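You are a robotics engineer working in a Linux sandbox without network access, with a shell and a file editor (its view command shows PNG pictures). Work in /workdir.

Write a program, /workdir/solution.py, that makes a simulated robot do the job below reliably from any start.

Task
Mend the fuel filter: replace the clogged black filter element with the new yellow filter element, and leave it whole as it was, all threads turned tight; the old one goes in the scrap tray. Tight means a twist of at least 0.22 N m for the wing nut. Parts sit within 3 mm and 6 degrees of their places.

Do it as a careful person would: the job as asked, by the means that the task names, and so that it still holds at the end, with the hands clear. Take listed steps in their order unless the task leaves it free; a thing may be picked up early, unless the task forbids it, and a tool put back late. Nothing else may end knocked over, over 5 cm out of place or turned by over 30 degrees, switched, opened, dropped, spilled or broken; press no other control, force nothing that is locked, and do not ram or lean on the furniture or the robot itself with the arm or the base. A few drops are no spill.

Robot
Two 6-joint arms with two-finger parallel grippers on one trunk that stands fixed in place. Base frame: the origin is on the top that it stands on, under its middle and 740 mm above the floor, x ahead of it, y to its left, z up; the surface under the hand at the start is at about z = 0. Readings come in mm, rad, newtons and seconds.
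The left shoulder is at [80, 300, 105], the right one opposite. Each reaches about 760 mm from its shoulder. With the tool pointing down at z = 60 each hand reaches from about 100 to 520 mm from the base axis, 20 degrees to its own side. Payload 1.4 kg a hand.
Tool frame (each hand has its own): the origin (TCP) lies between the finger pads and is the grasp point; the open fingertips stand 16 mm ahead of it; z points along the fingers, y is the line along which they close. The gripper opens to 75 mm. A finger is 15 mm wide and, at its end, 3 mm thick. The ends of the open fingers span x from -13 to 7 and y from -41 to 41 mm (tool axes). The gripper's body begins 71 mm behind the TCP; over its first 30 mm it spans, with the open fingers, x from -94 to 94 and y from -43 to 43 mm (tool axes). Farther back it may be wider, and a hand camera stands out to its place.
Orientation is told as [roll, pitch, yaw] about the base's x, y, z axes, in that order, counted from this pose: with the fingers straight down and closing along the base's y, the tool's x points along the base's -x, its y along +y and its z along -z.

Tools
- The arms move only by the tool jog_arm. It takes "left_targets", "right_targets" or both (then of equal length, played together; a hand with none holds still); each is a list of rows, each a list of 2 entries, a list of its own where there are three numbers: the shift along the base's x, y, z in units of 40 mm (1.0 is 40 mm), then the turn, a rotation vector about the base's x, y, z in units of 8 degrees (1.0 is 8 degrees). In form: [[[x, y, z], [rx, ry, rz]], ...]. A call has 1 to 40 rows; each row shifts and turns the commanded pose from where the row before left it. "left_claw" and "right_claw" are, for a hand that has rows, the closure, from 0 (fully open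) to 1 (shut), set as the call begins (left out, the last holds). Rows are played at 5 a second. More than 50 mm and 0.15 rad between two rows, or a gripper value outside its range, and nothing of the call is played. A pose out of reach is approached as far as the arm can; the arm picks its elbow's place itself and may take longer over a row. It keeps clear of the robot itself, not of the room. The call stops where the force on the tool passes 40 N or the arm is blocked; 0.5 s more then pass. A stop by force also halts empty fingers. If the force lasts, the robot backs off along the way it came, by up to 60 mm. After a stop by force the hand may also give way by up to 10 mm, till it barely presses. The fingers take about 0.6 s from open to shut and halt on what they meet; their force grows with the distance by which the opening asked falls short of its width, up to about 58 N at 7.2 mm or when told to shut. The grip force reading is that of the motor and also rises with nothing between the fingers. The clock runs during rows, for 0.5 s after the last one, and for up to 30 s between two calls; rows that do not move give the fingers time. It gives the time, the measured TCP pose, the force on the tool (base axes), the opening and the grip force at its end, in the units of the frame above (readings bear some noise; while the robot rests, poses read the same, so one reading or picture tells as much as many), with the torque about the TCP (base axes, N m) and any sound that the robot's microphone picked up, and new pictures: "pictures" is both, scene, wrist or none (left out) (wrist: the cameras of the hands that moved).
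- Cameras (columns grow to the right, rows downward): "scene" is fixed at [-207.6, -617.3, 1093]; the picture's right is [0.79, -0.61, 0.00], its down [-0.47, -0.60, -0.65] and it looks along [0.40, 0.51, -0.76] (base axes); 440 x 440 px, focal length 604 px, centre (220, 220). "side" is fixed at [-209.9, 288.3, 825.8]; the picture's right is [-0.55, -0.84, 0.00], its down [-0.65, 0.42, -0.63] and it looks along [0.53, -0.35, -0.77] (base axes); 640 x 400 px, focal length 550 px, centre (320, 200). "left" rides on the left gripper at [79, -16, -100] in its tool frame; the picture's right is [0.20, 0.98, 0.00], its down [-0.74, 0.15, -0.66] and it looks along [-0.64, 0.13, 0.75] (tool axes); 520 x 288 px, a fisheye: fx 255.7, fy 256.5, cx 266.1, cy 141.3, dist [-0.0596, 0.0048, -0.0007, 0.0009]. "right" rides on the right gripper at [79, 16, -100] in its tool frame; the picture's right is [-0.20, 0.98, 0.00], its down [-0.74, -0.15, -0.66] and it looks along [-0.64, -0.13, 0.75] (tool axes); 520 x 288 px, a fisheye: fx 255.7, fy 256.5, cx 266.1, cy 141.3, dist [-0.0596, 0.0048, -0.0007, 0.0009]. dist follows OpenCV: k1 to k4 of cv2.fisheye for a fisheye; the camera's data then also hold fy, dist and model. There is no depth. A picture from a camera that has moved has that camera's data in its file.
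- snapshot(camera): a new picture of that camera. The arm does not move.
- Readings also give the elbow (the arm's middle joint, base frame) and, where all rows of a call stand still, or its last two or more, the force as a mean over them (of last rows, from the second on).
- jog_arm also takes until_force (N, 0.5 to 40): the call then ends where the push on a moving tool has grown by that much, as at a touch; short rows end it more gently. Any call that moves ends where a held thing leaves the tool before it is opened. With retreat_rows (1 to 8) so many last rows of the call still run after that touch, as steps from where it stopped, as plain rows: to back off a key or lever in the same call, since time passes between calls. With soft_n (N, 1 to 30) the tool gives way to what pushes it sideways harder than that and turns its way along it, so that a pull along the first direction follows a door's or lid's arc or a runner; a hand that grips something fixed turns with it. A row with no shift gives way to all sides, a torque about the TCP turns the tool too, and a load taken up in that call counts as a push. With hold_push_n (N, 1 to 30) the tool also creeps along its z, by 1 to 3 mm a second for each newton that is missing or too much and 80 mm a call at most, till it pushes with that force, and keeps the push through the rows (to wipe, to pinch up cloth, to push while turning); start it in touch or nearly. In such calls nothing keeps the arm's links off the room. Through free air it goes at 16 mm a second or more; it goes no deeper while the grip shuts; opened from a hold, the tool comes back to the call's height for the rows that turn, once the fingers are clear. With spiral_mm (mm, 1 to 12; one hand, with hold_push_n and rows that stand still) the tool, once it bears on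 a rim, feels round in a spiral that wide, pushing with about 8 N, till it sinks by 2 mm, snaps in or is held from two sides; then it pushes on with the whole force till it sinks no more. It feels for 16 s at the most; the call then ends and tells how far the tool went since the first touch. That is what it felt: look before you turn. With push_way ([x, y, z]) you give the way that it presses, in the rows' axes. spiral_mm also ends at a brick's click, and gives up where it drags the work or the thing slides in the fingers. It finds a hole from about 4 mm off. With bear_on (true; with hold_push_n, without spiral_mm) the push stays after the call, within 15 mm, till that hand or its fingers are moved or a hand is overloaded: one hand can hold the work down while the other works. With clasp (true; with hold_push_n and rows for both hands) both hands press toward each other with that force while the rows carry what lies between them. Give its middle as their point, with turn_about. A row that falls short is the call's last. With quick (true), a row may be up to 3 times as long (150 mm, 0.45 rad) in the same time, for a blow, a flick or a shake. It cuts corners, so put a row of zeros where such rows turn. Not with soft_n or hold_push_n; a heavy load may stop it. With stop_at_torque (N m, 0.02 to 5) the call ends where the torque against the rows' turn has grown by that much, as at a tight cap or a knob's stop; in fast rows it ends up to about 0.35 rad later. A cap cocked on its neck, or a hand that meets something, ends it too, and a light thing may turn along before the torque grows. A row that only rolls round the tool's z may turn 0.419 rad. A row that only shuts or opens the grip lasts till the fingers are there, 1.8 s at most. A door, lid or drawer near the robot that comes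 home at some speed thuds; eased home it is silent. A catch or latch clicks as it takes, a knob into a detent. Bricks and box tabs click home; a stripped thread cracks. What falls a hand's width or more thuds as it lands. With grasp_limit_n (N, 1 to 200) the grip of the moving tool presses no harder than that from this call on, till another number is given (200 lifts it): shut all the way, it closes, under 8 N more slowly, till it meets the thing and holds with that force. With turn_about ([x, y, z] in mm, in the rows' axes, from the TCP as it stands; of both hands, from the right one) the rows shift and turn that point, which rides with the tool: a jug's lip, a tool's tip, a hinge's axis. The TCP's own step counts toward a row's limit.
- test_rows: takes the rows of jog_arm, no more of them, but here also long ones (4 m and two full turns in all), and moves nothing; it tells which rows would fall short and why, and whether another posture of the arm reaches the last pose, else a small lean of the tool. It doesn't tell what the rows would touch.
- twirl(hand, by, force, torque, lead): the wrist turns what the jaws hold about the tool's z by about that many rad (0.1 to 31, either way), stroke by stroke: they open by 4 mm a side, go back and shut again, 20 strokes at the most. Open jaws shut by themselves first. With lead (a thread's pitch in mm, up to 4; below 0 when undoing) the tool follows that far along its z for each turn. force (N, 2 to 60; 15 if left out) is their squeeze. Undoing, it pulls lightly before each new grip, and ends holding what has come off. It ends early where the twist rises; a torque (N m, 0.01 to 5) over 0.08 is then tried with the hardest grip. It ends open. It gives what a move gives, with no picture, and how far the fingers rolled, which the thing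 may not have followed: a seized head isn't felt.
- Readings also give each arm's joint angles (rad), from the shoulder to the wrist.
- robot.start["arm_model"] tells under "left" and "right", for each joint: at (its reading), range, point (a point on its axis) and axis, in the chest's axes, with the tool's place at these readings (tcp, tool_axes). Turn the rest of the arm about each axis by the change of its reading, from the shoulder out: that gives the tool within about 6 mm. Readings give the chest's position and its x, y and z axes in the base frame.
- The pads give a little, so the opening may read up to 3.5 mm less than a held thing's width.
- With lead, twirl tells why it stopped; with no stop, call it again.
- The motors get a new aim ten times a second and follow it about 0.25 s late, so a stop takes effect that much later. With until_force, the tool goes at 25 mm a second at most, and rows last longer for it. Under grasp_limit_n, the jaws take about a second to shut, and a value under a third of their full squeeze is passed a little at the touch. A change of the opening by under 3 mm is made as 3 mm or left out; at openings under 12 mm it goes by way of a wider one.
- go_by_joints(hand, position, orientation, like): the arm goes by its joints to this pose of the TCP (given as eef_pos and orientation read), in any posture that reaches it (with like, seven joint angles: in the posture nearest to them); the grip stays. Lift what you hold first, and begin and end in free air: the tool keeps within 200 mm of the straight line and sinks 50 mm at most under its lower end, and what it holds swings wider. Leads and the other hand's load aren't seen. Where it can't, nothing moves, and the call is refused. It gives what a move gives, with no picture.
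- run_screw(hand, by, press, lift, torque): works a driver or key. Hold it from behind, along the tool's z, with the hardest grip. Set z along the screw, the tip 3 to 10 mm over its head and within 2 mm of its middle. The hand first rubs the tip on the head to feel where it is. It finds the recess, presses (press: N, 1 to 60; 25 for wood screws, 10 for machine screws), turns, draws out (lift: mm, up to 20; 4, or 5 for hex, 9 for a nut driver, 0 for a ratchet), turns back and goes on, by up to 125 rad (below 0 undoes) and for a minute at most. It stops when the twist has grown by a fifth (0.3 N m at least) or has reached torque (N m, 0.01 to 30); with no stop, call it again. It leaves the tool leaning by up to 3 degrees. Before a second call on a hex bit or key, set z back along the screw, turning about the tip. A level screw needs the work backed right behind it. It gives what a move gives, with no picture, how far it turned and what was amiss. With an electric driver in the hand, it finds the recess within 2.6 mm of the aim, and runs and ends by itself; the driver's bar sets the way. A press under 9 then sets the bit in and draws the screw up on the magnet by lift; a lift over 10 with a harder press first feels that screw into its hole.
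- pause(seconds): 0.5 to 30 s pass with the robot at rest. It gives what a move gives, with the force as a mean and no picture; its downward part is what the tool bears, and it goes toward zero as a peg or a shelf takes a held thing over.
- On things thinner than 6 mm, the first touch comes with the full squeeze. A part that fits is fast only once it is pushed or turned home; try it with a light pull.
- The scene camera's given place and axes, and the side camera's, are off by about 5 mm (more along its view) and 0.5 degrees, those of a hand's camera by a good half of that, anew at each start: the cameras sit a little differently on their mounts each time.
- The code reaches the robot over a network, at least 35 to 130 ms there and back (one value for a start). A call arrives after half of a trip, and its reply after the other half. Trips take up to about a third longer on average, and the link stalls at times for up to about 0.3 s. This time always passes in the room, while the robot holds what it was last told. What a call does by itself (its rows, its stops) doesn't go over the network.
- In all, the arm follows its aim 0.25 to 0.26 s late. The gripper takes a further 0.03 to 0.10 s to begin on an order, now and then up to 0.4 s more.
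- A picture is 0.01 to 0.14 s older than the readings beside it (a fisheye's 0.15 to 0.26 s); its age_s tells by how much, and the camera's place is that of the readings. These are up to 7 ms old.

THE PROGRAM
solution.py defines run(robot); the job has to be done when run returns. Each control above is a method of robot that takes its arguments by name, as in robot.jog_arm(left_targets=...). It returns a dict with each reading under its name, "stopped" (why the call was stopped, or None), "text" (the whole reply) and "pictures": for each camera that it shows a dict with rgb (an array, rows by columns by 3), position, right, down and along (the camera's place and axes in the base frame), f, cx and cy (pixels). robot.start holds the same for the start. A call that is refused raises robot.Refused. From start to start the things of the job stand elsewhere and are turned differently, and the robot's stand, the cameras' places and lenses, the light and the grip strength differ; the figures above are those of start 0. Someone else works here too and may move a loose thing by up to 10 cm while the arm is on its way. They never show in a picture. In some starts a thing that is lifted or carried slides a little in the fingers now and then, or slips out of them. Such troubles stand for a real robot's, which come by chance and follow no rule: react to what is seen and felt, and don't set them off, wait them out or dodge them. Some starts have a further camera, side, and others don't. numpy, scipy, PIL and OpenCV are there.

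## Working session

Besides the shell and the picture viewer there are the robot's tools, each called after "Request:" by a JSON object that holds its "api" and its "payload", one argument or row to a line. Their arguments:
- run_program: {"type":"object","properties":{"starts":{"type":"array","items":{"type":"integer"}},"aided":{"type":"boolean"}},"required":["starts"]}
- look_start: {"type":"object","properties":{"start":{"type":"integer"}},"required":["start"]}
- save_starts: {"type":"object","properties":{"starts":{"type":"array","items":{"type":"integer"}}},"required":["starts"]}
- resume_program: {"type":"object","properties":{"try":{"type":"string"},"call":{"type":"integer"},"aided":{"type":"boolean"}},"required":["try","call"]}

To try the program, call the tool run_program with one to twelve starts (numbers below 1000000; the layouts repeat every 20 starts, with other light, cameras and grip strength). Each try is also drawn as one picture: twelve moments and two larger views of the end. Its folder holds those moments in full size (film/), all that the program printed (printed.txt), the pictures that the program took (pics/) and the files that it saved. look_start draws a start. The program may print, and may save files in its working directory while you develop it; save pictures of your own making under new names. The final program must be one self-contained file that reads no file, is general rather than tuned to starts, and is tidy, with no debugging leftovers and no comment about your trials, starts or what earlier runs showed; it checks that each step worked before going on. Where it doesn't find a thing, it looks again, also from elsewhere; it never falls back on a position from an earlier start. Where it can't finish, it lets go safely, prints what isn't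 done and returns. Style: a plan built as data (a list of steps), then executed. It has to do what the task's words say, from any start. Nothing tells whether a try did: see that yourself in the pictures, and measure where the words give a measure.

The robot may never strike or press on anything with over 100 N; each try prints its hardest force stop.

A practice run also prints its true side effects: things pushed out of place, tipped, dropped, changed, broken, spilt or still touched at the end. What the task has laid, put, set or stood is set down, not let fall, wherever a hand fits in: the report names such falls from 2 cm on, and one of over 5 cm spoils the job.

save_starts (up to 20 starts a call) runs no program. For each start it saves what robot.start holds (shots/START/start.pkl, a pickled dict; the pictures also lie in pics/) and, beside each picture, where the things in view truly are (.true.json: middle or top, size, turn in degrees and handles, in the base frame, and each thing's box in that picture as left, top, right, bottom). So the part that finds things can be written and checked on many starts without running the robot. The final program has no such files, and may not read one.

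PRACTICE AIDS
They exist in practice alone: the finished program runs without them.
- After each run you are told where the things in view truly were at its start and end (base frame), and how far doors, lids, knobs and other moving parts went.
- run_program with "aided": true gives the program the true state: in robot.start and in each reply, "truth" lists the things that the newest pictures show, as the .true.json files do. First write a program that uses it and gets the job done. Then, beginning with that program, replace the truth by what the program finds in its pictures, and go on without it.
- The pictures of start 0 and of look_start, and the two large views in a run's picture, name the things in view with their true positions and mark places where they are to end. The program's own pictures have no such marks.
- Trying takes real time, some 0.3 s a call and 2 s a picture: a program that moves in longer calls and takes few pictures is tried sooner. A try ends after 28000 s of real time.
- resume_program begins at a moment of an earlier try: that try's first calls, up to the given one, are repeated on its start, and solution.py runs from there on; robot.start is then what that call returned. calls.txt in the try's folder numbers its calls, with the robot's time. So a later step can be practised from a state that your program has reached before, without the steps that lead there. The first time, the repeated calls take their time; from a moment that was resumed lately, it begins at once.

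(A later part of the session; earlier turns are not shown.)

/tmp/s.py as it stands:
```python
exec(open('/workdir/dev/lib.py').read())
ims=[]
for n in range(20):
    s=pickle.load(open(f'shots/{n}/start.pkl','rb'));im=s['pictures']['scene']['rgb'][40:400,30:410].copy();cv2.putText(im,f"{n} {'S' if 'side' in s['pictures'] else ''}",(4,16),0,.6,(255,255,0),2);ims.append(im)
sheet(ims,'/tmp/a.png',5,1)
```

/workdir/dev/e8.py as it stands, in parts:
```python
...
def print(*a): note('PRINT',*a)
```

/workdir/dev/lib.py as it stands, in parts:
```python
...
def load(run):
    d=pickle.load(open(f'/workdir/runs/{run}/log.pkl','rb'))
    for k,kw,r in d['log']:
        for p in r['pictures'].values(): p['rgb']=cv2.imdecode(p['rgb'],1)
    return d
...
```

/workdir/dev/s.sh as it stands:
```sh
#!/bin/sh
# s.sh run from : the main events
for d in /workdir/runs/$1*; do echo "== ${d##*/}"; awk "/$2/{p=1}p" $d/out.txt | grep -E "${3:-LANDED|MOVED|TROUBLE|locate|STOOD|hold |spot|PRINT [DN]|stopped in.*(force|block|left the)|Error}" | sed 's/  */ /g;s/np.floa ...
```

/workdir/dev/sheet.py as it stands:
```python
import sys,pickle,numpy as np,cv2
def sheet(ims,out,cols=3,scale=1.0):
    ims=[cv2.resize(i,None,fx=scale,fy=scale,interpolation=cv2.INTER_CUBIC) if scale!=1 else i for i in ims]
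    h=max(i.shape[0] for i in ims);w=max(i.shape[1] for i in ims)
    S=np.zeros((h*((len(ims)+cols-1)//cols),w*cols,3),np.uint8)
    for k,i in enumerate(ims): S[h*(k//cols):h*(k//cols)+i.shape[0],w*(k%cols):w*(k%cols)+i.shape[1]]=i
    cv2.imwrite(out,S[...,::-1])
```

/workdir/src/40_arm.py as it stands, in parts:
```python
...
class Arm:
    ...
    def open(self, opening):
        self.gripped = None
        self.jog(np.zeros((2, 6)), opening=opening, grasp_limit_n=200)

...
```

```bash
cd /workdir && sed -n 1,380p src/60_job.py
```

```text
# --------------------------------------------------------------------------------------------- job

SEEN = 0.32
GLIMPSED = 0.21
CLEARLY_SEEN = 0.37
BEYOND_DOUBT = 0.5
SQUEEZE = 30
HARDEST = 200
TWISTS = (0, 0.4, -0.4, 0.8, -0.8, 1.2, -1.2, 1.6, -1.6, 1.85, -1.85)
SLANTS = [sign * lean for lean in (0.85, 0.78, 0.7, 0.62, 0.5, 0.38, 0.26, 0.15, 0.05) for sign in (-1, 1)]
TIGHT = 0.42
NUT_GAPE, NUT_LEAN = 58, 0.05
Site = namedtuple("Site", "foot yaw", defaults=[None])
Hold = namedtuple("Hold", "arm lean twists")
CRUISE = 75
OVER_STUD = STUD_TOP + 13


class Job:
    """The steps of the repair, and the skills that they share."""

    def __init__(self, robot):
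        self.robot = robot
        self.arms = [Arm(robot, side) for side in ("left", "right")]
        self.bench = Bench([arm.foot for arm in self.arms])
        self.kinds = self.bench.kinds
        self.cameras = {name: np.zeros(3) for name in ("scene", "side") if name in robot.start["pictures"]}
        self.ready, self.views = [], []
        self.arm = self.held = self.lost = self.grasp = self.first_grasp = None

    # ---- looking

    def fixed_views(self):
        views = {}
        for name, shift in self.cameras.items():
            picture = self.robot.snapshot(camera=name)["pictures"][name]
            views[name] = View(picture, frame(shift) @ View.given_pose(picture))
        return views

    def look(self):
        """A view from the working hand. It corrects the hand's pose and that of the part in it."""
        arm, bench = self.arm, self.bench
        view = arm.look()
        screens = bench.screens()[1:]
        if self.held:
            self.check_grasp(view)
            view.screens.append((KINDS[self.held].shape, arm.pose @ self.grasp))
        if norm((arm.pose[:3, 3] - bench.stud)[:2]) < 130 and arm.pose[2, 3] > 60:
            fit = arm.find_self(view, bench.landmark(), bench.base, screens)
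            note('   self', dg(fit.step), '%.2f' % fit.score, fit.count)  #D
            view.anchored = fit.score >= 0.3
        return view

    def check_grasp(self, view):
        """See whether the held part has moved in the fingers."""
        kind, hand = KINDS[self.held], self.arm.pose
        axes = np.kron(np.eye(2), turn(self.arm.stance[1] * UP))
        near, far = (view.fit(kind.shape, hand @ self.first_grasp, axes @ spread(*s) @ axes.T, carry(hand, FINGERTIP))
                     for s in ((0.9, 0.5, 0.5, 0.005, 0.02, 0.1), (1.2, 0.5, 4, 0.005, kind.height / 700, 0.1)))
        points = visible_edges(kind.shape, carry(inv(near.pose), view.pose[:3, 3]))[0]
        apart = norm(view.pixels(carry(near.pose, points)) - view.pixels(carry(far.pose, points)), axis=1).mean()
        fit = far if far.score > near.score + 0.08 and apart > 2.2 else near
        note('   grasp', dg(axes.T @ near.step), '%.2f' % near.score, dg(axes.T @ far.step), '%.2f %.1f' % (far.score, apart), off(self, self.held, fit.pose))  #D
        if fit.score > 0.25:
            self.grasp = inv(hand) @ fit.pose
            if fit is far:
                self.first_grasp = self.grasp

    def sight(self, name, slack, rise=1.0, enough=None):
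        """Look for a thing within a few mm of where it is thought to be. Returns whether it is there."""
        kind, bench, view = self.kinds[name], self.bench, self.look()
        slanted = abs(self.arm.stance[2]) > 0.6
        prior = spread(slack, slack, rise, 0.005, 0.005, 0.1) + slanted * spread(0, 0, 2.5, 0.02, 0.02, 0)
        fits = [view.fit(kind.shape, bench.at[name] @ upright((0, 0, 0), yaw), prior, screens=bench.screens(name))
                for yaw in (np.arange(-3, 4) * 0.17 if name == NUT else [0])]
        fit = max(fits, key=lambda f: f.score)
        note('   sight', name, dg(fit.step), '%.2f' % fit.score, fit.count, 'z %.2f yaw %.0f' % (fit.pose[2, 3], yaw_of(fit.pose) / DEG), off(self, name, fit.pose @ kind.rest))  #D
        seen = fit.score > (enough or (GLIMPSED if norm(fit.step[:2]) < 4 and kind.radius < 25 else SEEN))
        if seen:
            bench.at[name] = upright(fit.pose[:3, 3], yaw_of(fit.pose))
        return seen

    def sits_on_stud(self, name, enough):
        """Look whether a part has come to rest on top of the stack."""
        bench = self.bench
        bench.at[name][:3, 3] = bench.stud + resting_height(name) * UP
        seen = self.sight(name, 0.7, 1.5, enough) and bench.at[name][2, 3] > resting_height(name) - 3
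        if seen:
            bench.stack.append(name)
        return seen

    def locate(self, name, views, centre, span):
        """Search pictures for a thing that stands or lies within span of centre. Returns whether it was found."""
        bench, found = self.bench, []
        for kind in [KINDS[name]] + [lying(KINDS[name], tilt) for tilt in KINDS[name].topples]:
            found.append((*search(views, kind, centre, span, lambda grid: bench.odds(name, grid)), kind))
            if found[-1][0] > BEYOND_DOUBT:
                break
        _, pose, kind = max(found, key=lambda result: result[0])
        note('  locate', name, round(kind.tilt / DEG), pose is not None and off(self, name, pose @ kind.rest))  #D
        if pose is not None:
            bench.at[name] = pose if name == TRAY else upright(bench.ground(pose[:3, 3]), yaw_of(pose))
            self.kinds[name] = kind
        return pose is not None

    def look_round(self, centre):
        """Views to all sides from high over the table, as near to centre as the hand easily gets."""
        arm, views = self.arm, []
        distance = np.clip(norm((centre - arm.foot)[:2]) - 50, 220, 350)
        tips = carry(upright(arm.foot, arm.bearing(centre)), (distance, 0, 140))
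        tips[0] = np.clip(tips[0], 180, self.bench.stud[0] + 90)
        for twist in (-1.9, -0.95, 0, 0.95, 1.9):
            lean = arm.least_lean(tips, arm.bearing(tips) + twist)
            if lean is not None:
                self.travel(tips, arm.bearing(tips) + twist, lean)
                views.append(self.look())
        return views

    def find_again(self, name):
        """Search for a thing that is not where it was: near there first, then farther and with every camera."""
        bench, views = self.bench, []
        centre = bench.at.get(name, bench.base)[:3, 3]
        arms = [self.arm] if self.held else sorted(self.ready, key=lambda arm: norm(arm.foot - centre))
        for span, shifts in ((150, [(0, 0, 0)]), (350, [(60, 130, 0), (60, -130, 0)])):
            for arm in arms:
                self.use(arm)
                for shift in shifts:
                    views += self.look_round(centre + shift)
                if self.locate(name, views + list(self.fixed_views().values()), centre, span):
                    return
        raise Trouble(f"the {name} is nowhere to be seen")

    # ---- moving

    def extent(self, pose, opening):
        """Points on the hand and on what it holds."""
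        points = hand_points(opening)
        if self.held:
            kind, disc = KINDS[self.held], level_grid((0, 0), 36, 6).reshape(-1, 3)
            part = np.vstack([disc[norm(disc, axis=1) < kind.radius + 3], all_edges(kind.shape)[0][::4]])
            points = np.vstack([points, carry(self.grasp, part)])
        return carry(pose, points)

    def route(self, end, opening):
        """Poses from the hand's goal to a stance, passing over whatever stands between."""
        start = np.r_[self.arm.stance]
        count = int(max(norm((end - start)[:2]) / 18, abs(end - start)[3:].max() / 0.11)) + 2
        way = np.linspace(start, end, count)
        way[1:-1, 2] = min(start[2], end[2])
        floor = CRUISE if norm((end - start)[:2]) > 30 else 0
        for w in way:
            points = self.extent(hand_pose(w[:3], *w[3:]), opening)
            w[2] += max(self.bench.overlap(points, 10), floor - points[:, 2].min())
        way[:, 2] = np.minimum(np.maximum.accumulate(way[:, 2]), np.maximum.accumulate(way[::-1, 2])[::-1])
        way[:, 2] = cv2.dilate(way[:, 2].copy(), np.ones((3, 1))).ravel()
        return [hand_pose(w[:3], *w[3:]) for w in [*way, end]]

    def travel(self, tips, yaw, lean, opening=None):
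        """Take the hand to a stance. Where the robot's own body is in the way, it goes round in front."""
        arm, widest = self.arm, max(self.arm.opening, opening or 0)
        for detour in (0, 40, 80):
            stances = [np.r_[tips, yaw, lean]]
            if detour:
                stances[:0] = [s + (detour, 0, 10, 0, 0) for s in (np.r_[arm.stance], stances[0]) if s[0] < 200]
            for stance in stances:
                whole = arm.move(*self.route(stance, widest), opening=opening)
                if arm.reply["stopped"]:
                    raise Trouble(f"the {arm.side} arm was stopped: {arm.reply['stopped']}")
            if whole or norm(arm.stance[0] - tips) < 8:
                return
        raise Trouble(f"the {arm.side} hand does not get to {np.round(tips)}")

    @staticmethod
    def resting_stance(arm):
        yaw = 0.2 * np.sign(arm.foot[1])
        return carry(upright(arm.foot, yaw), (215, 0, 150)), yaw, 0.05

    def rest(self):
        if self.arm:
            self.travel(*self.resting_stance(self.arm))

    def use(self, arm):
        """Make this the working arm; the other one gets out of the way."""
        if arm is not self.arm:
            self.rest()
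            self.arm = arm

    def grip_pose(self, name, foot, yaw, lean):
        """The pose of the hand on a part that has its foot there."""
        kind = self.kinds[name]
        if name == self.held:
            pose = hand_pose((0, 0, 0), yaw, lean)
            return frame(foot - np.r_[(pose @ self.grasp)[:2, 3], self.lowest_at(pose)]) @ pose
        if kind.tilt:
            return hand_pose(foot + kind.hold * UP, yaw, lean) @ frame((0, 0, 9))
        return hand_pose(foot + (kind.hold + 7 * np.sin(abs(lean))) * UP, yaw, lean)

    def gape(self, name):
        return min(self.kinds[name].width + 26, FULL_OPENING)

    def free_twist(self, arm, name, site, lean):
        """The least twist of the hand with which it can take or leave a part at a site, or None.
        While the part is not yet in the hand, there has to be room to spare."""
        bench, foot, period = self.bench, site.foot, self.kinds[name].period
        gap, margin = (4.5, 0.0) if self.held else (7, 0.05)
        rise = (OVER_STUD if bench.on_stud(foot) else CRUISE + 5) - foot[2]
        cramped = any(norm((foot - centre)[:2]) < 200 + 100 * abs(lean) for centre, _, _ in bench.robot_parts)
        twists = TWISTS
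        if period and site.yaw is not None:
            yaws = site.yaw + np.pi * (lean < 0) + np.arange(0, 6, period)
            twists = sorted(wrapped(yaws - arm.bearing(foot)), key=abs)
        for twist in twists:
            pose = self.grip_pose(name, foot, arm.bearing(foot) + twist, lean)
            points = carry(pose, hand_points(self.gape(name)))
            if not bench.has_room(points, name, foot, gap) or (not self.held and points[:, 2].min() < foot[2] + 1):
                continue
            if arm.reaches(pose, margin) and arm.reaches(raised(pose, rise), margin):
                nearer = frame((-gap, 0, -gap)) @ pose
                if not cramped or arm.keeps_off_robot(raised(nearer, rise), nearer):
                    return twist
        return None

    def choose_hold(self, name, sites, arms, leans):
        """The arm, the lean and, for each site, the twist to hold a part with. None if there is no such hold."""
        best, least, tilt = None, np.inf, self.kinds[name].tilt
        for lean, arm in product(leans, arms):
            stretch = max(norm((site.foot - arm.foot)[:2]) for site in sites)
            cost = abs(abs(lean) - tilt / 2) * (1 + tilt) + 0.07 * (arm is not self.arm) + 0.003 * max(stretch - 420, 0)
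            twists = []
            for site in sites:
                if cost < least:
                    twists.append(self.free_twist(arm, name, site, lean))
                    cost += np.inf if twists[-1] is None else 0.3 * abs(twists[-1])
            if cost < least:
                best, least = Hold(arm, lean, twists), cost
        return best

    def site_of(self, name):
        return Site(self.bench.at[name][:3, 3], yaw_of(self.bench.at[name]))

    def hold_for(self, name, goal):
        """A hold with which a part can be put at goal, or else any hold. A toppled part is held at a slant."""
        sites, toppled = [self.site_of(name), Site(goal)], self.kinds[name].tilt
        hold = not toppled and self.choose_hold(name, sites, self.ready, LEANS[:8])
        if not hold:
            self.rest()
            hold = (not toppled and self.choose_hold(name, sites, self.ready, LEANS[:8])
                    or self.choose_hold(name, sites[:1], self.ready, SLANTS if toppled else SLANTS[::-1]))
        if not hold:
            raise Trouble(f"no hand gets at the {name}")
        note('  hold', hold.arm.side, round(hold.lean, 2), np.round(hold.twists, 1))  #D
        return hold

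    # ---- taking and leaving

    @property
    def held_lean(self):
        """The lean of the hand at which the held part stands upright, or as nearly so as the table lets it."""
        lean = np.arctan2(-self.grasp[0, 2], -self.grasp[2, 2])
        while abs(lean) > 0.65:
            pose = hand_pose((0, 0, 0), 0, lean)
            if carry(pose, HAND_BODY)[:, 2].min() > self.lowest_at(pose) + 2:
                break
            lean *= 0.98
        return lean

    @property
    def held_foot(self):
        return (self.arm.pose @ self.grasp)[:3, 3]

    @property
    def lowest(self):
        """The height of the held part's foot, or of the empty fingertips."""
        return self.lowest_at(self.arm.pose)

    def lowest_at(self, pose):
        if not self.held:
            return carry(pose, FINGERTIP)[2] - 7 * abs(pose[2, 0])
        part = pose @ self.grasp
        return part[2, 3] if tilt_of(part) < 0.1 else carry(part, all_edges(KINDS[self.held].shape)[0])[:, 2].min()

    def bring_to(self, height, pace=5.0):
        self.arm.lift(height - self.lowest_at(self.arm.goal), pace)

    def carry_over(self, place):
        """Carry the held part to a safe height over a place."""
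        arm, lean = self.arm, self.held_lean
        yaw = arm.bearing(place) + (self.free_twist(arm, self.held, Site(place), lean) or 0.0)
        foot = np.r_[place[:2], OVER_STUD if self.bench.on_stud(place) else CRUISE]
        self.travel(carry(self.grip_pose(self.held, foot, yaw, lean), FINGERTIP), yaw, lean)

    def close_on(self, name, force):
        arm, kind = self.arm, self.kinds[name]
        arm.grip(force)
        note('  grip', name, arm.opening, arm.reading('grasp_force'))  #D
        if not kind.width - 4 < arm.opening < kind.width + (0.1 if name == WASHER else 2):
            arm.open(self.gape(name))
            raise Trouble(f"the fingers missed the {name}")

    def take_over(self, name):
        """From now on the part goes with the hand. The pads have centred and squared it."""
        grasp = inv(self.arm.pose) @ self.bench.at.pop(name) @ self.kinds[name].rest
        grasp = motion(np.r_[0, 0, 0, np.cross(grasp[:3, 2], grasp[:3, 2] * [1, 0, 1])], FINGERTIP) @ grasp
        grasp[1, 3] = 0
        self.held, self.grasp, self.first_grasp = name, grasp, grasp
        self.kinds[name] = KINDS[name]
        self.arm.gripped = self.arm.opening
        if name in self.bench.stack:
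            self.bench.stack.remove(name)

    def reach_for(self, name, goal):
        """Bring the open fingers before a part, and see that it is there. Returns the hand's yaw and lean."""
        bench = self.bench
        for _ in range(4):
            kind, foot = self.kinds[name], bench.at[name][:3, 3]
            arm, lean, twists = self.hold_for(name, goal)
            self.use(arm)
            yaw = arm.bearing(foot) + twists[0]
            if name in bench.stack:
                self.travel(bench.stud + (max(STUD_TOP, foot[2] + kind.height) + 12) * UP, yaw, lean, self.gape(name))
                if not self.look().anchored:
                    raise Trouble("the filter is not to be seen under the hand")
                return yaw, lean
            before = bench.at[name] = upright(foot, yaw + np.pi * (lean < 0))
            tips = carry(self.grip_pose(name, foot, yaw, lean), FINGERTIP - (kind.height - kind.hold + 18) * UP)
            self.travel(tips, yaw, lean, self.gape(name))
            if not self.sight(name, 5):
                self.find_again(name)
            elif norm(bench.at[name][:3, 3] - foot) < 10:
                return yaw + bool(kind.period) * step_between(before, bench.at[name])[5], lean
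        raise Trouble(f"the {name} is not where it was seen")

    def pick(self, name, goal):
        """Shut the fingers on a part on the stud or on the table."""
        yaw, lean = self.reach_for(name, goal)
        bench, kind = self.bench, self.kinds[name]
        arm, foot, loose = self.arm, bench.at[name][:3, 3], name not in bench.stack
        pose = self.grip_pose(name, foot, yaw, lean)
        arm.move(raised(pose, arm.goal[2, 3] - pose[2, 3]), pose, pace=8)
        if loose and kind.hold < 10 and not any(norm((point - foot)[:2]) < 20 for point in arm.felt):
            ground = bench.ground(foot)
            self.bear_down(ground[2])
            if abs(ground[2] - self.lowest) < 7:
                arm.learn_height(ground[2] - self.lowest)
            bench.at[name][:3, 3] = ground
            arm.lift(kind.hold + 1 + (arm.read - arm.aim)[2, 3])
            self.sight(name, 3, 0.3)
            pose = self.grip_pose(name, bench.at[name][:3, 3], yaw, lean)
            arm.move(pose)
        arm.settle(pose)
        if loose and not self.sight(name, 1.5, 0.5, enough=GLIMPSED):
            raise Trouble(f"the {name} is not between the fingers")
        self.close_on(name, SQUEEZE)
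        self.take_over(name)

    def lift_clear(self):
        clear = OVER_STUD if self.bench.on_stud(self.held_foot) else 16
        for _ in range(3):
            self.bring_to(max(clear, self.lowest))
            self.look()
            if self.lowest > clear - 8:
                return
        raise Trouble(f"the {self.held} does not come up")

    def take(self, name, goal):
        """Lift a part in such a way that it can be put at goal. One that has toppled or is in an awkward place
        is first stood elsewhere; one that has slid to the fingertips is put back and taken anew."""
        bench = self.bench
        for _ in range(4):
            if self.held != name:
                self.pick(name, goal)
            self.lift_clear()
            toppled = tilt_of(self.arm.pose @ self.grasp) > 0.5
            slid = carry(inv(self.grasp), FINGERTIP)[2] > KINDS[name].hold + 7
            if slid and not toppled and self.lowest < 30:
                self.set_down(bench.ground(self.held_foot))
            elif toppled or self.free_twist(self.arm, name, Site(goal), self.held_lean) is None:
                self.park()
```

```bash
cd /workdir && sed -n 381,720p src/60_job.py; cat src/70_plan.py
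```

```text
            else:
                return
        raise Trouble(f"no hand can take the {name} to its place")

    def bear_down(self, height):
        """Lower the held part, or the empty fingers, till they bear on what is at about that height."""
        self.bring_to(height - 1, pace=3)
        for _ in range(6):
            before = self.lowest
            self.arm.lift(-2, rest=2)
            note('   down %.2f %.2f' % (before, self.lowest), self.arm.reading('mean force'), (self.arm.read - self.arm.aim)[:3, 3])  #D
            if before - self.lowest < 0.6:
                return

    def let_go(self):
        """Ease off, open the fingers and draw them up from the part."""
        arm, name = self.arm, self.held
        arm.lift(0.7 * (arm.read - arm.aim)[2, 3])
        pose = arm.pose @ self.grasp
        self.bench.at[name], self.held = upright(pose[:3, 3], yaw_of(pose)), None
        arm.open(arm.opening + 27)
        arm.lift(KINDS[name].height - KINDS[name].hold + 12, pace=10)

    def set_down(self, spot):
        """Stand the held part on the spot under it, and see that it stands."""
        name, arm = self.held, self.arm
        self.straighten()
        self.bring_to(spot[2] + 15, pace=12)
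        self.bear_down(spot[2])
        self.look()
        if abs(spot[2] - self.lowest) > 7.5:
            self.bench.shunned.append(spot)
            raise Trouble(f"the {name} does not come down flat")
        arm.learn_height(spot[2] - self.lowest)
        self.let_go()
        self.bench.at[name][2, 3] = spot[2]
        if not self.sight(name, 2, 0.5):
            self.lost = name
            raise Trouble(f"the {name} does not stand where it was put")

    def parking_spot(self, name):
        """A free place for a part that a hand can take it to."""
        for spot in self.bench.free_spots(name):
            if self.held:
                hold = self.choose_hold(name, [Site(spot)], [self.arm], [self.held_lean])
            else:
                hold = self.choose_hold(name, [self.site_of(name), Site(spot)], self.ready, LEANS[:8:2])
            if hold and (abs(hold.twists[-1]) < 1 or hold.lean < 0):
                note('  spot', spot, round(hold.lean, 2), hold.twists)  #D
                return spot
        raise Trouble(f"there is no room for the {name}")

    def park(self):
        """Stand the held part on bare table."""
        for doubts_left in (2, 1, 0):
            spot = self.parking_spot(self.held)
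            self.carry_over(spot)
            clutter = self.look().clutter(spot, KINDS[self.held].radius + 12)
            note('  clutter %.3f' % clutter)  #D
            if clutter < 0.06 or not doubts_left:
                return self.set_down(spot)
            self.bench.shunned.append(spot)

    def straighten(self):
        """Lean the hand so that the held part is upright, turning about its foot."""
        _, yaw, lean = self.arm.stance
        goal = self.arm.goal
        if abs(lean - self.held_lean) > 0.015:
            step = np.r_[0, 0, 0, turn(yaw * UP) @ [0, lean - self.held_lean, 0]]
            self.arm.move(motion(step, (goal @ self.grasp)[:3, 3]) @ goal, start=goal)

    def centre_on_stud(self):
        """Bring the hole of the held part over the stud, by sight."""
        arm, bore = self.arm, KINDS[self.held].bore * UP
        arm.nudge(bob=3)
        arm.aim = arm.read
        for _ in range(5):
            hole = carry(self.look().pose @ inv(arm.mount) @ self.grasp, bore)
            miss = (self.bench.stud - hole) * [1, 1, 0]
            note('  miss', miss)  #D
            if norm(miss) < 0.65:
                return
            arm.nudge(miss - 0.3 * miss / norm(miss), bob=3)

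    def thread_on(self):
        """Get the held part over the tip of the stud."""
        arm, entry = self.arm, STUD_TOP - KINDS[self.held].bore
        for _ in range(3):
            self.bring_to(entry + 5)
            self.centre_on_stud()
            self.bring_to(entry - 6, pace=2)
            note('  first %.2f' % (self.lowest - entry))  #D
            arm.nudge(size=2.5, bob=0)
            note('  enter %.2f' % (self.lowest - entry), arm.reading('contact_force'), (arm.read - arm.aim)[:3, 3])  #D
            if self.lowest > entry - 3:
                arm.jog(np.zeros((2, 6)), hold_push_n=6, spiral_mm=5, push_way=[0, 0, -1])
                note('  spiral %.2f' % (self.lowest - entry))  #D
            if self.lowest < entry - 3:
                return
        raise Trouble(f"the {self.held} does not go onto the stud")

    # ---- the nut

    def hover_over_stud(self, opening):
        tips, yaw = self.bench.stud + (STUD_TOP + 26) * UP, self.arm.bearing(self.bench.stud)
        self.travel(tips, yaw, self.arm.least_lean(tips, yaw, 0.15) or 0.15, opening)

    def approach_nut(self):
        """Bring the nearer hand over the nut."""
        self.use(min(self.ready, key=lambda arm: norm(arm.foot - self.bench.stud)))
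        self.hover_over_stud(NUT_GAPE)

    def see_nut(self):
        """Find how high the nut is on the stud, and how it is turned."""
        bench = self.bench
        if not self.sight(NUT, 0.3):
            raise Trouble("the wing nut is not to be seen on the stud")
        bench.at[NUT][:2, 3] = bench.stud[:2]
        return bench.at[NUT][2, 3]

    def stroke(self, way, force, press=0.0, swing=0.14, **options):
        """Take the nut by its hub and turn it by up to half a turn; way 1 undoes it. The fingers stay shut.
        Returns whether the stroke ran to its end."""
        arm, nut = self.arm, self.bench.at[NUT]
        foot = nut[:3, 3]
        bearing = arm.bearing(foot)
        first = bearing + wrapped(yaw_of(nut) - bearing + 0.23 * way, np.pi) - 0.23 * way
        last = bearing + way * np.pi / 2
        tips, yaw, leaning = arm.stance
        arm.move(*[hand_pose(tips, y, leaning) for y in np.linspace(yaw, first, 10)[1:]],
                 swing=0.4, quick=True)
        arm.move(self.grip_pose(NUT, foot, first, NUT_LEAN), pace=8)
        arm.settle(self.grip_pose(NUT, foot, first, NUT_LEAN))
        self.close_on(NUT, force)
        before = arm.pose
        turns = np.linspace(0, last - first, 2 + int(abs(last - first) / 0.13))[1:]
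        whole = arm.move(*[self.grip_pose(NUT, foot + (PITCH * t / (2 * np.pi) - press) * UP, first + t, NUT_LEAN)
                           for t in turns], swing=swing, **options)
        turned = wrapped(yaw_of(arm.pose) - yaw_of(before) - turns[-1] / 2) + turns[-1] / 2
        note('  stroke %.0f of %.0f' % (turned / DEG, turns[-1] / DEG), arm.reading('wrist_torque'), dg(step_between(arm.aim, arm.read)), arm.opening)  #D
        self.bench.at[NUT] = upright(foot + PITCH * turned / (2 * np.pi) * UP, yaw_of(nut) + turned)
        return whole

    def comes_off(self):
        """Pull lightly at the gripped nut."""
        before = self.arm.pose[2, 3]
        self.arm.lift(6, pace=2, rest=2)
        note('  pull %.2f' % (self.arm.pose[2, 3] - before))  #D
        if self.arm.pose[2, 3] - before > 3:
            self.bench.at[NUT] = raised(self.bench.at[NUT], self.arm.pose[2, 3] - before)
            return True
        self.arm.lift(-6)
        return False

    def bears_twist(self):
        """Turn the gripped nut on in small steps. Returns whether it comes to hold the twist of a tight nut."""
        arm, before = self.arm, self.arm.pose
        arm.grip(HARDEST)
        for _ in range(20):
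            goal = arm.goal
            arm.move(motion(np.r_[0, 0, 0, -0.035 * UP], carry(goal, FINGERTIP)) @ goal, start=goal)
            note('   twist', arm.reading('wrist_torque'), '%.1f' % (yaw_of(arm.pose) / DEG), arm.opening)  #D
            if arm.reading("wrist_torque")[2] > TIGHT:
                break
        nut = self.bench.at[NUT]
        self.bench.at[NUT] = upright(nut[:3, 3], yaw_of(nut) + wrapped(yaw_of(arm.pose) - yaw_of(before)))
        return arm.reading("wrist_torque")[2] > TIGHT

    # ---- after a trouble

    def retrieve(self, name):
        """Find out where a part has landed: back on the stud, or on the table."""
        bench = self.bench
        last = bench.at[name][:3, 3].copy()
        if norm((last - bench.stud)[:2]) < 25:
            self.hover_over_stud(FULL_OPENING)
            if self.sits_on_stud(name, CLEARLY_SEEN):
                return
        bench.at[name][:3, 3] = bench.ground(last)
        self.find_again(name)

    def free_hand(self):
        """Leave the working hand empty, open and clear of things. A held part is stood on the table."""
        arm, name = self.arm, self.held
        if name and arm.gripped:
            self.lift_clear()
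            self.park()
        elif arm:
            if name:
                pose = arm.pose @ self.grasp
                self.bench.at[name], self.held, self.lost = upright(pose[:3, 3], yaw_of(pose)), None, name
            arm.open(max(arm.opening, 45))
            if self.lowest < CRUISE:
                self.bring_to(CRUISE, pace=12)

    def recover(self):
        """Get to a state from which a step can begin anew."""
        self.free_hand()
        if self.lost:
            self.retrieve(self.lost)
            self.lost = None

    # ---- the steps

    def find_filter(self):
        """Find the filter with the fixed cameras. Where the arms hide it, they move and their cameras look too."""
        views = {name: View(self.robot.start["pictures"][name]) for name in self.cameras}
        places = {}
        for swing in (0.2, 0.7, -0.3, None):
            for name, view in views.items():
                _, pose = search([view], KINDS[FILTER], (300, 0), 380)
                if pose is not None and (name in self.cameras or not places):
                    places[name] = pose
            if places or swing is None:
                break
            for arm in self.arms:
                side = np.sign(arm.foot[1])
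                arm.move(hand_pose(carry(upright(arm.foot, side * swing), (240, 0, 155)), -1.3 * side))
            views = {**self.fixed_views(), **{arm.side: arm.look() for arm in self.arms}}
        if not places:
            raise Trouble("the filter is nowhere to be seen")
        first = next(iter(places.values()))
        places = {name: pose for name, pose in places.items() if norm(pose[:3, 3] - first[:3, 3]) < 60}
        centre = np.mean([pose[:3, 3] for pose in places.values()], axis=0)
        self.bench.place_filter(upright(centre, np.angle(sum(np.exp(2j * yaw_of(p)) for p in places.values())) / 2))
        for name in self.cameras.keys() & places.keys():
            self.cameras[name] = centre - places[name][:3, 3]
        for arm in self.arms:
            arm.doubt_landmark(centre, 16 / len(places), 1.5 * DEG)
            arm.move(hand_pose(*self.resting_stance(arm)))
        note('  filter', centre, yaw_of(self.bench.base) / DEG, tr('filter lid'), self.cameras)  #D

    def learn_arms(self):
        """Each arm that reaches the filter views it from several sides, and so learns its own errors."""
        stud = self.bench.stud
        for arm in sorted(self.arms, key=lambda a: -norm(a.foot - stud)):
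            bearing = arm.bearing(stud)
            if arm in self.ready or not arm.reaches(hand_pose(stud + 160 * UP, bearing, 0.55)):
                continue
            self.use(arm)
            over = upright(stud, bearing)
            self.travel(carry(over, (-100, 0, 155)), bearing, 0.05)
            prior = spread(3, 3, 3, *[0.3 * DEG] * 3)
            for opening in (75, 25, 55):
                arm.open(opening)
                prior = arm.find_fingers(arm.look(), prior)
            views = []
            for ahead, height, twist in ((-100, 155, 0), (-55, 150, 0), (0, 165, 0), (0, 144, 1.4), (0, 144, -1.4),
                                         (0, 144, 0)):
                tips = carry(over, (ahead, 0, height))
                lean = arm.least_lean(tips, bearing + twist, 0.05)
                if lean is not None and (ahead or any(view.anchored for view in views)):
                    self.travel(tips, bearing + twist, lean)
                    views.append(self.look())
            views = [view for view in views if view.anchored]
            if len(views) < 3:
                raise Trouble(f"the {arm.side} hand's camera does not find the filter")
            self.ready.insert(0, arm)
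            self.views += views

    def find(self, name):
        if not self.locate(name, self.views + list(self.fixed_views().values()), self.bench.stud, 340):
            self.find_again(name)

    def survey(self):
        self.bench.map_table(self.views)

    def unscrew(self):
        if NUT not in self.bench.stack:
            return
        self.approach_nut()
        for count in range(40):
            height = self.see_nut()
            self.stroke(1, HARDEST if count < 2 else SQUEEZE)
            if height > KINDS[NUT].seat + 5.5 and self.comes_off():
                self.take_over(NUT)
                return
            self.arm.open(NUT_GAPE)
        raise Trouble("the wing nut does not come off")

    def lay_aside(self, name):
        if name in self.bench.stack:
            self.pick(name, self.parking_spot(name))
        if self.held:
            self.lift_clear()
            self.park()

    def scrap(self, name):
        bench = self.bench
        for _ in range(4):
            if name in bench.at and bench.in_tray(bench.at[name][:3, 3]):
                return
            spot = bench.ground(bench.at[TRAY][:3, 3])
            self.take(name, spot)
            self.carry_over(spot)
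            if not self.sight(TRAY, 4):
                self.find_again(TRAY)
            elif norm((bench.at[TRAY][:3, 3] - spot)[:2]) < 8:
                self.set_down(spot)
        raise Trouble("the scrap tray is not where it was seen")

    def put_on(self, name):
        bench = self.bench
        if name in bench.stack and bench.at[name][2, 3] < resting_height(name) + 3:
            return
        place = bench.stud + resting_height(name) * UP
        self.take(name, place)
        self.carry_over(place)
        self.look()
        self.straighten()
        self.thread_on()
        self.bear_down(place[2])
        if self.lowest > place[2] + 3:
            self.arm.nudge()
        if self.lowest > place[2] + 8:
            raise Trouble(f"the {name} does not go down to its seat")
        self.let_go()
        if not self.sits_on_stud(name, GLIMPSED):
            self.lost = name
            raise Trouble(f"the {name} is not to be seen on its seat")
        if bench.at[name][2, 3] > place[2] + 3:
            raise Trouble(f"the {name} sits too high")

    def tighten(self):
        self.approach_nut()
        seat = KINDS[NUT].seat
        for _ in range(26):
            height = self.see_nut()
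            if height > seat + 1.6:
                free = self.stroke(-1, SQUEEZE, press=2.0 * (height > seat + 5.5), stop_at_torque=TIGHT)
            else:
                free = self.stroke(-1, HARDEST, swing=0.05, stop_at_torque=TIGHT)
            tight = not free and self.bears_twist()
            self.arm.open(NUT_GAPE)
            if tight and self.see_nut() < seat + 2:
                return
            if tight:
                self.stroke(1, HARDEST)
                self.arm.open(NUT_GAPE)
        raise Trouble("the wing nut does not get tight")


# -------------------------------------------------------------------------------------------- plan

Step = namedtuple("Step", "words action arguments", defaults=[()])
PLAN = [
    Step("find the filter", Job.find_filter),
    Step("take the hands' bearings from the filter", Job.learn_arms),
    Step("find the scrap tray", Job.find, [TRAY]),
    Step("find the new element", Job.find, [NEW]),
    Step("see where the table is bare", Job.survey),
    Step("unscrew the wing nut", Job.unscrew),
    *[Step(f"lay the {name} aside", Job.lay_aside, [name]) for name in (NUT, WASHER, LID, SPRING)],
    Step("put the old element in the scrap tray", Job.scrap, [OLD]),
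    *[Step(f"put the {name} on the stud", Job.put_on, [name]) for name in (NEW, SPRING, LID, WASHER, NUT)],
    Step("turn the wing nut tight", Job.tighten),
    Step("take the hands away", Job.rest),
]
RETREAT = [Step("let go safely", Job.free_hand), PLAN[-1]]
ATTEMPTS = 6


def attempt(job, step):
    """Do a step, with a new beginning after each trouble. Returns whether it got done."""
    for number in range(ATTEMPTS):
        try:
            if number:
                job.recover()
            step.action(job, *step.arguments)
            return True
        except (Trouble, job.robot.Refused) as trouble:
            note('TROUBLE', trouble)  #D
            print(f"Trouble in '{step.words}': {trouble}")
    return False


def run(robot):
    job = Job(robot)
    for number, step in enumerate(PLAN):
        note('STEP', step.words)  #D
        if not attempt(job, step):
            job.lost = None
            for last_step in RETREAT:
                attempt(job, last_step)
            print("Not done:", "; ".join(left.words for left in PLAN[number:]))
            return
    print("Done: the filter has its new element, the wing nut is tight, the old element is in the scrap tray.")
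```

```bash
cd /workdir && cat dev/hook.py dev/ed.py dev/e8.py dev/lib.py
```

```text
# ---- development logging
import pickle as _pk, traceback as _tb, time as _tm
np.set_printoptions(precision=2, suppress=True, linewidth=200)
_out = open("out.txt", "w"); LOG = []; FITS = []; TRUTH = {}
def note(*a): print(f"[{len(LOG)}]", *a, file=_out, flush=True)
class Spy:
    def __init__(s, robot):
        s.r = robot; s.start = robot.start; s.Refused = robot.Refused
        TRUTH.update({t['name']: t for t in robot.start.get('truth', [])})
        if 'filter lid' in TRUTH and not _F0: _F0.append(TRUTH['filter lid'])
    def __getattr__(s, k):
        def call(**kw):
            r = getattr(s.r, k)(**kw)
            TRUTH.update({t['name']: dict(t, call=len(LOG) + 1) for t in r.get('truth', []) if r['pictures']})
            for p in r['pictures'].values(): p['call'] = len(LOG)
            LOG.append((k, kw, r))
            extra = [l for l in r['text'].split('\n') if not l.startswith(('left_', 'right_', 'chest', 'clock', 'left joints', 'right joints'))]
            if extra and k != 'snapshot' and 'every row' not in extra[0]: note('   >>', str(extra)[:330])
            return r
        return call
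_fit = View.fit
def _fit_logged(self, shape, pose, prior, pivot=None, screens=(), **kw):
    f = _fit(self, shape, pose, prior, pivot, screens, **kw)
    name = next((n for n, k in KINDS.items() if k.shape is shape), 'base' if len(shape) > 8 else 'other')
    FITS.append(dict(call=self.lens.get('call'), fish=self.fisheye, size=self.rgb.shape, name=name, hand=self.screens[0][1] if self.screens else None, cam=self.pose.copy(), pose0=pose, prior=prior, pivot=pivot, pose=f.pose, score=f.score, count=f.count,
                     px=self.outline(shape, f.pose, screens)[1].astype(np.float32)))
    return f
View.fit = _fit_logged
def tr(name):
    t = TRUTH.get(name)
    return t and (t['centre'], t['yaw'], t['tilt'])
def dg(s): return np.r_[s[:3], s[3:] / DEG]
_NAMES = {OLD: 'clogged black filter element', NEW: 'yellow filter element', SPRING: 'element spring', LID: 'filter lid', WASHER: 'nylon sealing washer', NUT: 'wing nut', TRAY: 'scrap'}
_F0 = []
def off(job, name, pose):
    """estimate minus truth, in the true frame"""
    t = TRUTH.get(_NAMES[name])
    if not t or not _F0: return ''
    F = upright([*_F0[0]['centre'][:2], 0], yaw_of(job.bench.base) + wrapped(_F0[0]['yaw'] * DEG - yaw_of(job.bench.base), np.pi))
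    c = carry(F @ inv(job.bench.base) @ pose, (KINDS[name].height / 2 if name != TRAY else 4) * UP)
    return 'err %s tilt %.0f/%s%s' % ((c - (t.get('centre') or t['top'])).round(1), tilt_of(pose) / DEG, t.get('tilt'), '' if t.get('call') == len(LOG) else ' (old)')
def _save(robot):
    for k, kw, r in LOG:
        for p in r['pictures'].values(): p['rgb'] = cv2.imencode('.png', p['rgb'])[1]
    _pk.dump(dict(start=robot.start, log=LOG, fits=FITS), open('log.pkl', 'wb'))
main = run
def run(robot):
    t0 = _tm.process_time()
    try: main(Spy(robot))
    except Exception: note(_tb.format_exc()); print(_tb.format_exc()[-150:])
    finally: note('cpu', _tm.process_time() - t0); _save(robot)
def sub(f,a,b):
    s=open(f).read(); assert s.count(a)==1,(f,s.count(a),a); open(f,'w').write(s.replace(a,b))
def meth(f,name,new):
    """replace a method (up to the next def/comment of the same depth)"""
    import re
    s=open(f).read(); i=s.index('    def '+name+'(')
    m=re.search(r'\n(    def |    @|    # ----|\n[^ \n])',s[i+10:]); j=i+10+m.start() if m else len(s)
    open(f,'w').write(s[:i]+new.strip('\n')+'\n'+s[j:])
G,SH,P,V,A,B,J,PL=['src/%s.py'%n for n in('10_geom','20_shapes','25_parts','30_vision','40_arm','50_bench','60_job','70_plan')]
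# the test rig parks parts at odd places and then misremembers them, to practise finding them again
_rng=np.random.default_rng()
def _odd(job,name):
    b=job.bench;here=b.at[name][:3,3].copy()
    job.take(name,here);arm=job.arm
    for _ in range(300):
        a=_rng.uniform(0,6.3);s=b.ground(here+_rng.uniform(50,100)*np.array([np.cos(a),np.sin(a),0]))
        gap=min(norm((s-c)[:2])-r for c,r,_ in b.posts([name]))-KINDS[name].radius
        if gap>8 and b.busy_at(s,25)<.1 and job.free_twist(arm,name,Site(s),job.held_lean) is not None: break
    else: s=here
    job.carry_over(s);job.set_down(s);_WAS[name]=here
_WAS={}
def _forget(job,name):
    b=job.bench;here=b.at[name][:3,3].copy()
    for _ in range(300):
        a=_rng.uniform(0,6.3);s=b.ground(here+_rng.uniform(15,100)*np.array([np.cos(a),np.sin(a),0]))
        gap=min(norm((s-c)[:2])-r for c,r,_ in b.posts([name]))-KINDS[name].radius
        if gap>20 and s[0]>110 and b.busy_at(s,25)<.1: break
    b.at[name]=upright(s,yaw_of(b.at[name])+_rng.uniform(-.8,.8));note('MOVED',name,here[:2].round(),(here-s)[:2].round())
_new=[]
for st in PLAN[11:16]: _new+=[Step('forget',_forget,st.arguments),st]
PLAN[11:16]=[Step('odd',_odd,[n]) for n in (NEW,LID,NUT,WASHER,SPRING)]+_new
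ATTEMPTS=4
import builtins as _b
def note(*a): _b.print(f"[{len(LOG)}]", *a, file=_out, flush=True)
def print(*a): note('PRINT',*a)
import glob,pickle,sys,os
exec(''.join(open(f).read() for f in sorted(glob.glob('/workdir/src/[1-8]*.py'))))
sys.path.insert(0,'/workdir/dev')
from sheet import sheet
np.set_printoptions(precision=2,suppress=True,linewidth=200)
def load(run):
    d=pickle.load(open(f'/workdir/runs/{run}/log.pkl','rb'))
    for k,kw,r in d['log']:
        for p in r['pictures'].values(): p['rgb']=cv2.imdecode(p['rgb'],1)
    return d
def pic(d,call,fish=True):
    if call is None: return d['start']['pictures']['scene']
    return [p for p in d['log'][call][2]['pictures'].values() if ('dist' in p)==fish][0]
def draw(rgb,us,box=(150,0,400,190),k=2.4,label=''):
    im=cv2.resize(rgb[box[1]:box[3],box[0]:box[2]],None,fx=k,fy=k,interpolation=cv2.INTER_CUBIC)
    im=np.clip(im*max(1,220/np.percentile(im,98)),0,255).astype(np.uint8)
    for u,col in zip(us,[(255,0,255),(0,255,255),(0,255,0),(255,128,0)]*5):
        for p in (u-box[:2]+.5)*k-.5: cv2.circle(im,(int(round(p[0])),int(round(p[1]))),1 if k>3 else 0,col,-1)
    cv2.putText(im,label,(4,14),0,.5,(0,0,0),3);cv2.putText(im,label,(4,14),0,.5,(255,255,0),1)
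    return im
def over(d,call,fits=True,**kw):
    best={}
    for f in d['fits']:
        if f['call']==call and f['score']>=best.get(f['name'],{'score':-1})['score']: best[f['name']]=f
    p=list(d['log'][call][2]['pictures'].values())[0]
    return draw(p['rgb'],[f['px'] for f in best.values()] if fits else [],label=f'{call+1} '+' '.join('%s %.2f'%(k,f['score']) for k,f in best.items()),**kw)
def calls(d): return [i for i,(k,kw,r) in enumerate(d['log']) if r['pictures']]
def dg(s): return np.r_[s[:3], s[3:] / DEG]
def note(*a): print(*a)
def off(*a): return ''
def tr(*a): return ''
class Done(Exception): pass
class Replay:
    """feeds a log's replies back, so that the program's state at a call can be examined"""
    class Refused(Exception): pass
    def __init__(s,d,upto=None): s.start=d['start'];s.log=[l for l in d['log'][:upto] if l[0]!='test_rows'];s.i=0
    def __getattr__(s,k):
        def call(**kw):
            if k=='test_rows': return {'text':''}
            if s.i>=len(s.log): raise Done
            assert s.log[s.i][0]==k,(s.i,k);s.i+=1;return {'text':'',**s.log[s.i-1][2]}
        return call
def replay(run,upto=None,steps=99):
    global note
    keep=note;note=lambda *a:None
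    job=Job(Replay(load(run),upto))
    try:
        for st in PLAN[:steps]: attempt(job,st)
    except Done: pass
    note=keep;return job
def views_of(d,a,b):
    vs={}
    for f in d['fits']:
        c=f['call']
        if c is not None and a<=c<b:
            side,p=list(d['log'][c][2]['pictures'].items())[0]
            vs[c]=(p,f['cam'],[(finger_bodies(d['log'][c][2][side+'_gripper_width']),f['hand'])] if f['fish'] else [])
    return [View(*v) for v in vs.values()]
def crop(v,p,half=20,k=5,us=()):
    u=v.pixels(np.array(p,float)).round().astype(int)
    im=cv2.copyMakeBorder(v.lens['rgb'],60,60,60,60,0);u=np.clip(u,-30,np.array(v.rgb.shape[1::-1])+30)+60
    return draw(im,[x+60 for x in us],box=(u[0]-half,u[1]-half,u[0]+half,u[1]+half),k=k)
```

```bash
cd /workdir && grep -n -E "force|stopped" runs/025_start57/out.txt | grep -v torque | cut -c1-330 | head; echo; dev/s.sh 025_start57 "STEP odd" "STEP|MOVED|TROUBLE|locate|hold |spot|stopped in.*(force|block|left the)" 150 | head -70; ls runs/025_start57
```

```text
327:[493]    >> ['stops so far: 1, the hardest at 299 N', 'stopped in row 19 (left hand): the force on the tool passed its limit at 299 N (the readings are from after the stop); the commanded pose is now the measured one']

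== 025_start57
[265] STEP odd
[265] hold left 0.05 [0 0]
[280] locate new element 0 err [0.1 1.5 0. ] tilt 0/0
[280] hold left 0.05 [0 0]
[299] STEP odd
[303] hold left 0.05 [0 0]
[323] STEP odd
[327] hold right 0.05 [-0. 0.]
[350] STEP odd
[350] hold right 0.25 [-0.8 -0.8]
[379] STEP odd
[389] hold right 0.2 [0 0]
[410] STEP forget
[410] MOVED new element [302. 105.] [-44. -74.]
[410] STEP put the new element on the stud
[410] hold left 0.15 [0 0]
[425] locate new element 0 err [-0.2 0.6 0. ] tilt 0/0
[425] hold left 0.15 [0 0]
[451] STEP forget
[451] MOVED spring [234. 112.] [-47. -77.]
[451] STEP put the spring on the stud
[451] hold left 0.1 [0 0]
[465] locate spring 0 err [0.3 1.4 0. ] tilt 0/0
[465] hold left 0.1 [0 0]
[493] >> ['stops so far: 1, the hardest at 299 N', 'stopped in row 19 (left hand): the force on the tool passed its limit at 299 N (the readings are f
[499] STEP forget
[499] MOVED lid [136. -62.] [ 20. -11.]
[499] STEP put the lid on the stud
[506] hold left 0.2 [0 0]
[521] locate lid 0 err [-0.3 0.1 -0.5] tilt 0/0
[526] hold right 0.15 [0 0]
[549] STEP forget
[549] MOVED washer [177. 126.] [56. 38.]
[549] STEP put the washer on the stud
[550] hold right 0.05 [0 0]
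[565] locate washer 0 err [-0.7 -0.4 0. ] tilt 0/0
[565] hold left 0.1 [0 0]
[597] STEP forget
[597] MOVED wing nut [115. 32.] [-39. -69.]
[597] STEP put the wing nut on the stud
[600] hold left 0.1 [-0.2 0. ]
[614] locate wing nut 0 err [0.3 0.3 0.5] tilt 0/0
[617] hold right 0.05 [-0. 0.]
[644] STEP turn the wing nut tight
[753] STEP take the hands away
calls.txt
film
film.png
log.pkl
out.txt
pics
printed.txt
solution.py
```

```bash
cd /workdir && sed -n 305,345p runs/025_start57/out.txt | sed 's/  */ /g' | cut -c1-230; cat > /tmp/a.py <<'E'
exec(open('dev/lib.py').read())
d=load('025_start57')
for i in range(486,497):
    k,kw,r=d['log'][i]
    if k!='jog_arm': continue
    rows=np.array(kw['left_targets'])
    print(i+1,len(rows),rows[:,0].sum(0)*40,{a:b for a,b in kw.items() if 'targ' not in a},r['left_eef_pos'],r['left_contact_force'],r['left_gripper_width'],r['clock'])
print(d['log'][492][2]['text'])
E
python3 /tmp/a.py
```

```text
[470] down 2.97 2.87 [-0.33, 0.64, 3.87] [-0.38 -0.88 5.91]
[470] height -2.9
[472] sight spring [0.74 0.09 0. 0.01 0.01 0. ] 0.37 87 z 0.00 yaw -47 err [ 1. -1.4 0. ] tilt 0/0
[475] settled [ 0.37 -0.02 -0.24]
[476] sight spring [0.83 1.31 0.12 0.01 0.01 0. ] 0.40 87 z 0.13 yaw -47 err [ 1.8 -0.1 0.1] tilt 0/0
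[477] grip spring 16.6 27.9
[479] grasp [-0.99 0.35 -0.38 -0.02 0.26 -0.08] 0.42 [ 0.06 0.44 -1.7 -0.02 0.47 -0.12] 0.44 0.2 err [ 0.9 0.1 -0.9] tilt 1/0
[481] grasp [-0.67 0.31 -0.32 0.01 -1.04 0.13] 0.45 [ 0.16 0.49 -1.25 0.02 -1.3 0.24] 0.48 0.2 err [ 0.1 -1.7 -1.1] tilt 2/1
[481] self [-0.89 0.3 0.06 0.05 0.07 -0.11] 0.52 275
[485] grasp [-0.84 0.15 -0.2 0.02 -0.7 -0.1 ] 0.35 [-0.31 0.46 -0.89 -0. -1.09 -0.06] 0.41 0.4 err [ 0.1 -1.4 -1.4] tilt 1/1
[485] self [-0.87 0.33 0.06 0.09 0.09 -0.08] 0.55 275
[485] miss [ 0.05 1.72 -0. ]
[487] grasp [ 0.17 -0.06 0.02 0.01 0.27 -0.09] 0.28 [-0.41 0.28 -0.82 0.02 -0.82 -0.07] 0.42 2.0 err [ 1.1 -2.5 -1. ] tilt 1/1
[487] self [-0.08 0.69 0.09 0.1 0.02 0.02] 0.56 280
[487] miss [-0.07 2.15 -0. ]
[489] grasp [ 0.14 -0.1 -0.02 0.02 0.58 -0.24] 0.23 [-0.27 0.44 -0.96 0. -1.06 -0.09] 0.46 2.1 err [ 1.3 -2.6 -1.6] tilt 1/1
[489] self [-0.32 0.4 0.1 0.05 0.02 -0.04] 0.55 282
[489] miss [ 0.48 -0.12 -0. ]
[490] first -2.45
[491] enter -2.23 [2.9, -5.0, 4.3] [-0.61 0.42 3.8 ]
[492] >> ['the left tool went since the first touch: [0.0, -0.8, 0.0]']
[492] spiral -3.70
[493] >> ['stops so far: 1, the hardest at 299 N', 'stopped in row 19 (left hand): the force on the tool passed its limit at 299 N (the readings are from after the stop); the commanded pose is now the measured one']
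[494] >> ['stops so far: 1, the hardest at 299 N']
[494] down 65.94 65.31 [0.49, -1.14, 3.38] [ 0.1 -0.57 1.4 ]
[495] >> ['stops so far: 1, the hardest at 299 N']
[495] down 65.31 65.31 [1.65, -3.13, 6.32] [-0.21 -0.64 3.4 ]
[496] >> ['stops so far: 1, the hardest at 299 N']
[497] >> ['stops so far: 1, the hardest at 299 N']
[498] >> ['stops so far: 1, the hardest at 299 N']
[499] >> ['stops so far: 1, the hardest at 299 N']
[499] self [-0.71 0.43 -0.2 0.07 0.13 -0.05] 0.46 286
[499] sight spring [-0.15 -0.26 0.7 0.02 -0.02 -0. ] 0.44 76 z 68.70 yaw -60 err [ 0.8 -0.3 0.7] tilt 0/0
[499] STEP forget
[499] MOVED lid [136. -62.] [ 20. -11.]
[499] STEP put the lid on the stud
[500] >> ['right hand would fall short: row 1, 2 (row 1: the arm would meet the other arm; short by 216.0 mm and 0.908 rad; another posture of the arm reaches the last pose)']
[502] >> ['right hand would fall short: row 1, 2 (row 1: the arm would meet the other arm; short by 213.0 mm and 0.908 rad; another posture of the arm reaches the last pose)']
[504] >> ['right hand would fall short: row 1, 2 (row 1: the arm would meet the other arm; short by 210.0 mm and 0.89 rad; another posture of the arm reaches the last pose)']
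[506] hold left 0.2 [0 0]
[507] >> ['stops so far: 1, the hardest at 299 N']
487 1 [0. 0. 0.] {'pictures': 'wrist'} [240.6, -34.0, 149.6] [1.4, -1.9, 0.2] 16.6 959.9
488 14 [-0.06  1.85 -0.  ] {} [239.8, -32.0, 149.0] [-0.9, 0.0, -0.4] 16.6 963.3
489 1 [0. 0. 0.] {'pictures': 'wrist'} [239.8, -32.0, 149.0] [0.1, 0.7, -0.3] 16.6 964.1
490 7 [  0.03  -0.19 -10.7 ] {} [239.8, -31.1, 141.1] [1.5, -3.2, 4.5] 16.6 966.2
491 14 [ 0. -0.  0.] {} [239.5, -31.5, 141.4] [2.9, -5.0, 4.3] 16.6 969.6
492 2 [0. 0. 0.] {'hold_push_n': 6, 'spiral_mm': 5, 'push_way': [0, 0, -1]} [238.0, -33.5, 140.1] [1.2, 0.3, 12.4] 16.6 987.0
493 19 [  0.1   -0.83 -51.24] {} [240.2, -34.0, 87.7] [0.3, 0.1, 1.2] 16.6 991.4
494 3 [ 0.   -0.03 -2.  ] {} [240.3, -34.6, 87.1] [0.5, -0.6, 4.1] 16.4 992.6
495 3 [ 0.   -0.03 -2.  ] {} [240.0, -34.7, 87.1] [1.5, -3.1, 6.4] 16.4 993.8
496 2 [-0.    0.04  2.38] {} [240.1, -34.7, 87.2] [0.5, -1.5, 3.0] 16.4 994.8
497 2 [0. 0. 0.] {'grasp_limit_n': 200, 'left_claw': 0.42133333333333334} [240.4, -34.8, 87.6] [1.7, -1.1, 1.7] 43.4 996.0
clock: 991.4
left_eef_pos: [240.2, -34.0, 87.7]
left_orientation: [0.038, -0.14, -1.07]
left_contact_force: [0.3, 0.1, 1.2]
left_wrist_torque: [0.05, -0.01, -0.03]
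left_gripper_width: 16.6
left_grasp_force: 27.6
left_joint angles: [1.093, 0.463, 0.0, 1.386, 1.155, 1.611, 0.023]
left_elbow: [124.0, 178.1, 341.2]
right_eef_pos: [264.1, -345.7, 166.8]
right_orientation: [-0.007, -0.145, -0.143]
right_contact_force: [-0.5, 0.2, -0.9]
right_wrist_torque: [-0.01, 0.0, -0.04]
right_gripper_width: 42.7
right_grasp_force: 0.1
right_joint angles: [-0.209, -0.19, 0.0, 1.815, 1.372, 1.569, -0.065]
right_elbow: [31.1, -294.0, 363.9]
left joints allow a turn about the tool's z of: [2.094, -2.094]
chest position: [-0.2, 0.0, 104.9]
chest axes: [[1.0, 0.0, 0.0], [0.0, 1.0, 0.0], [0.0, 0.0, 1.0]]
stops so far: 1, the hardest at 299 N
stopped in row 19 (left hand): the force on the tool passed its limit at 299 N (the readings are from after the stop); the commanded pose is now the measured one
```

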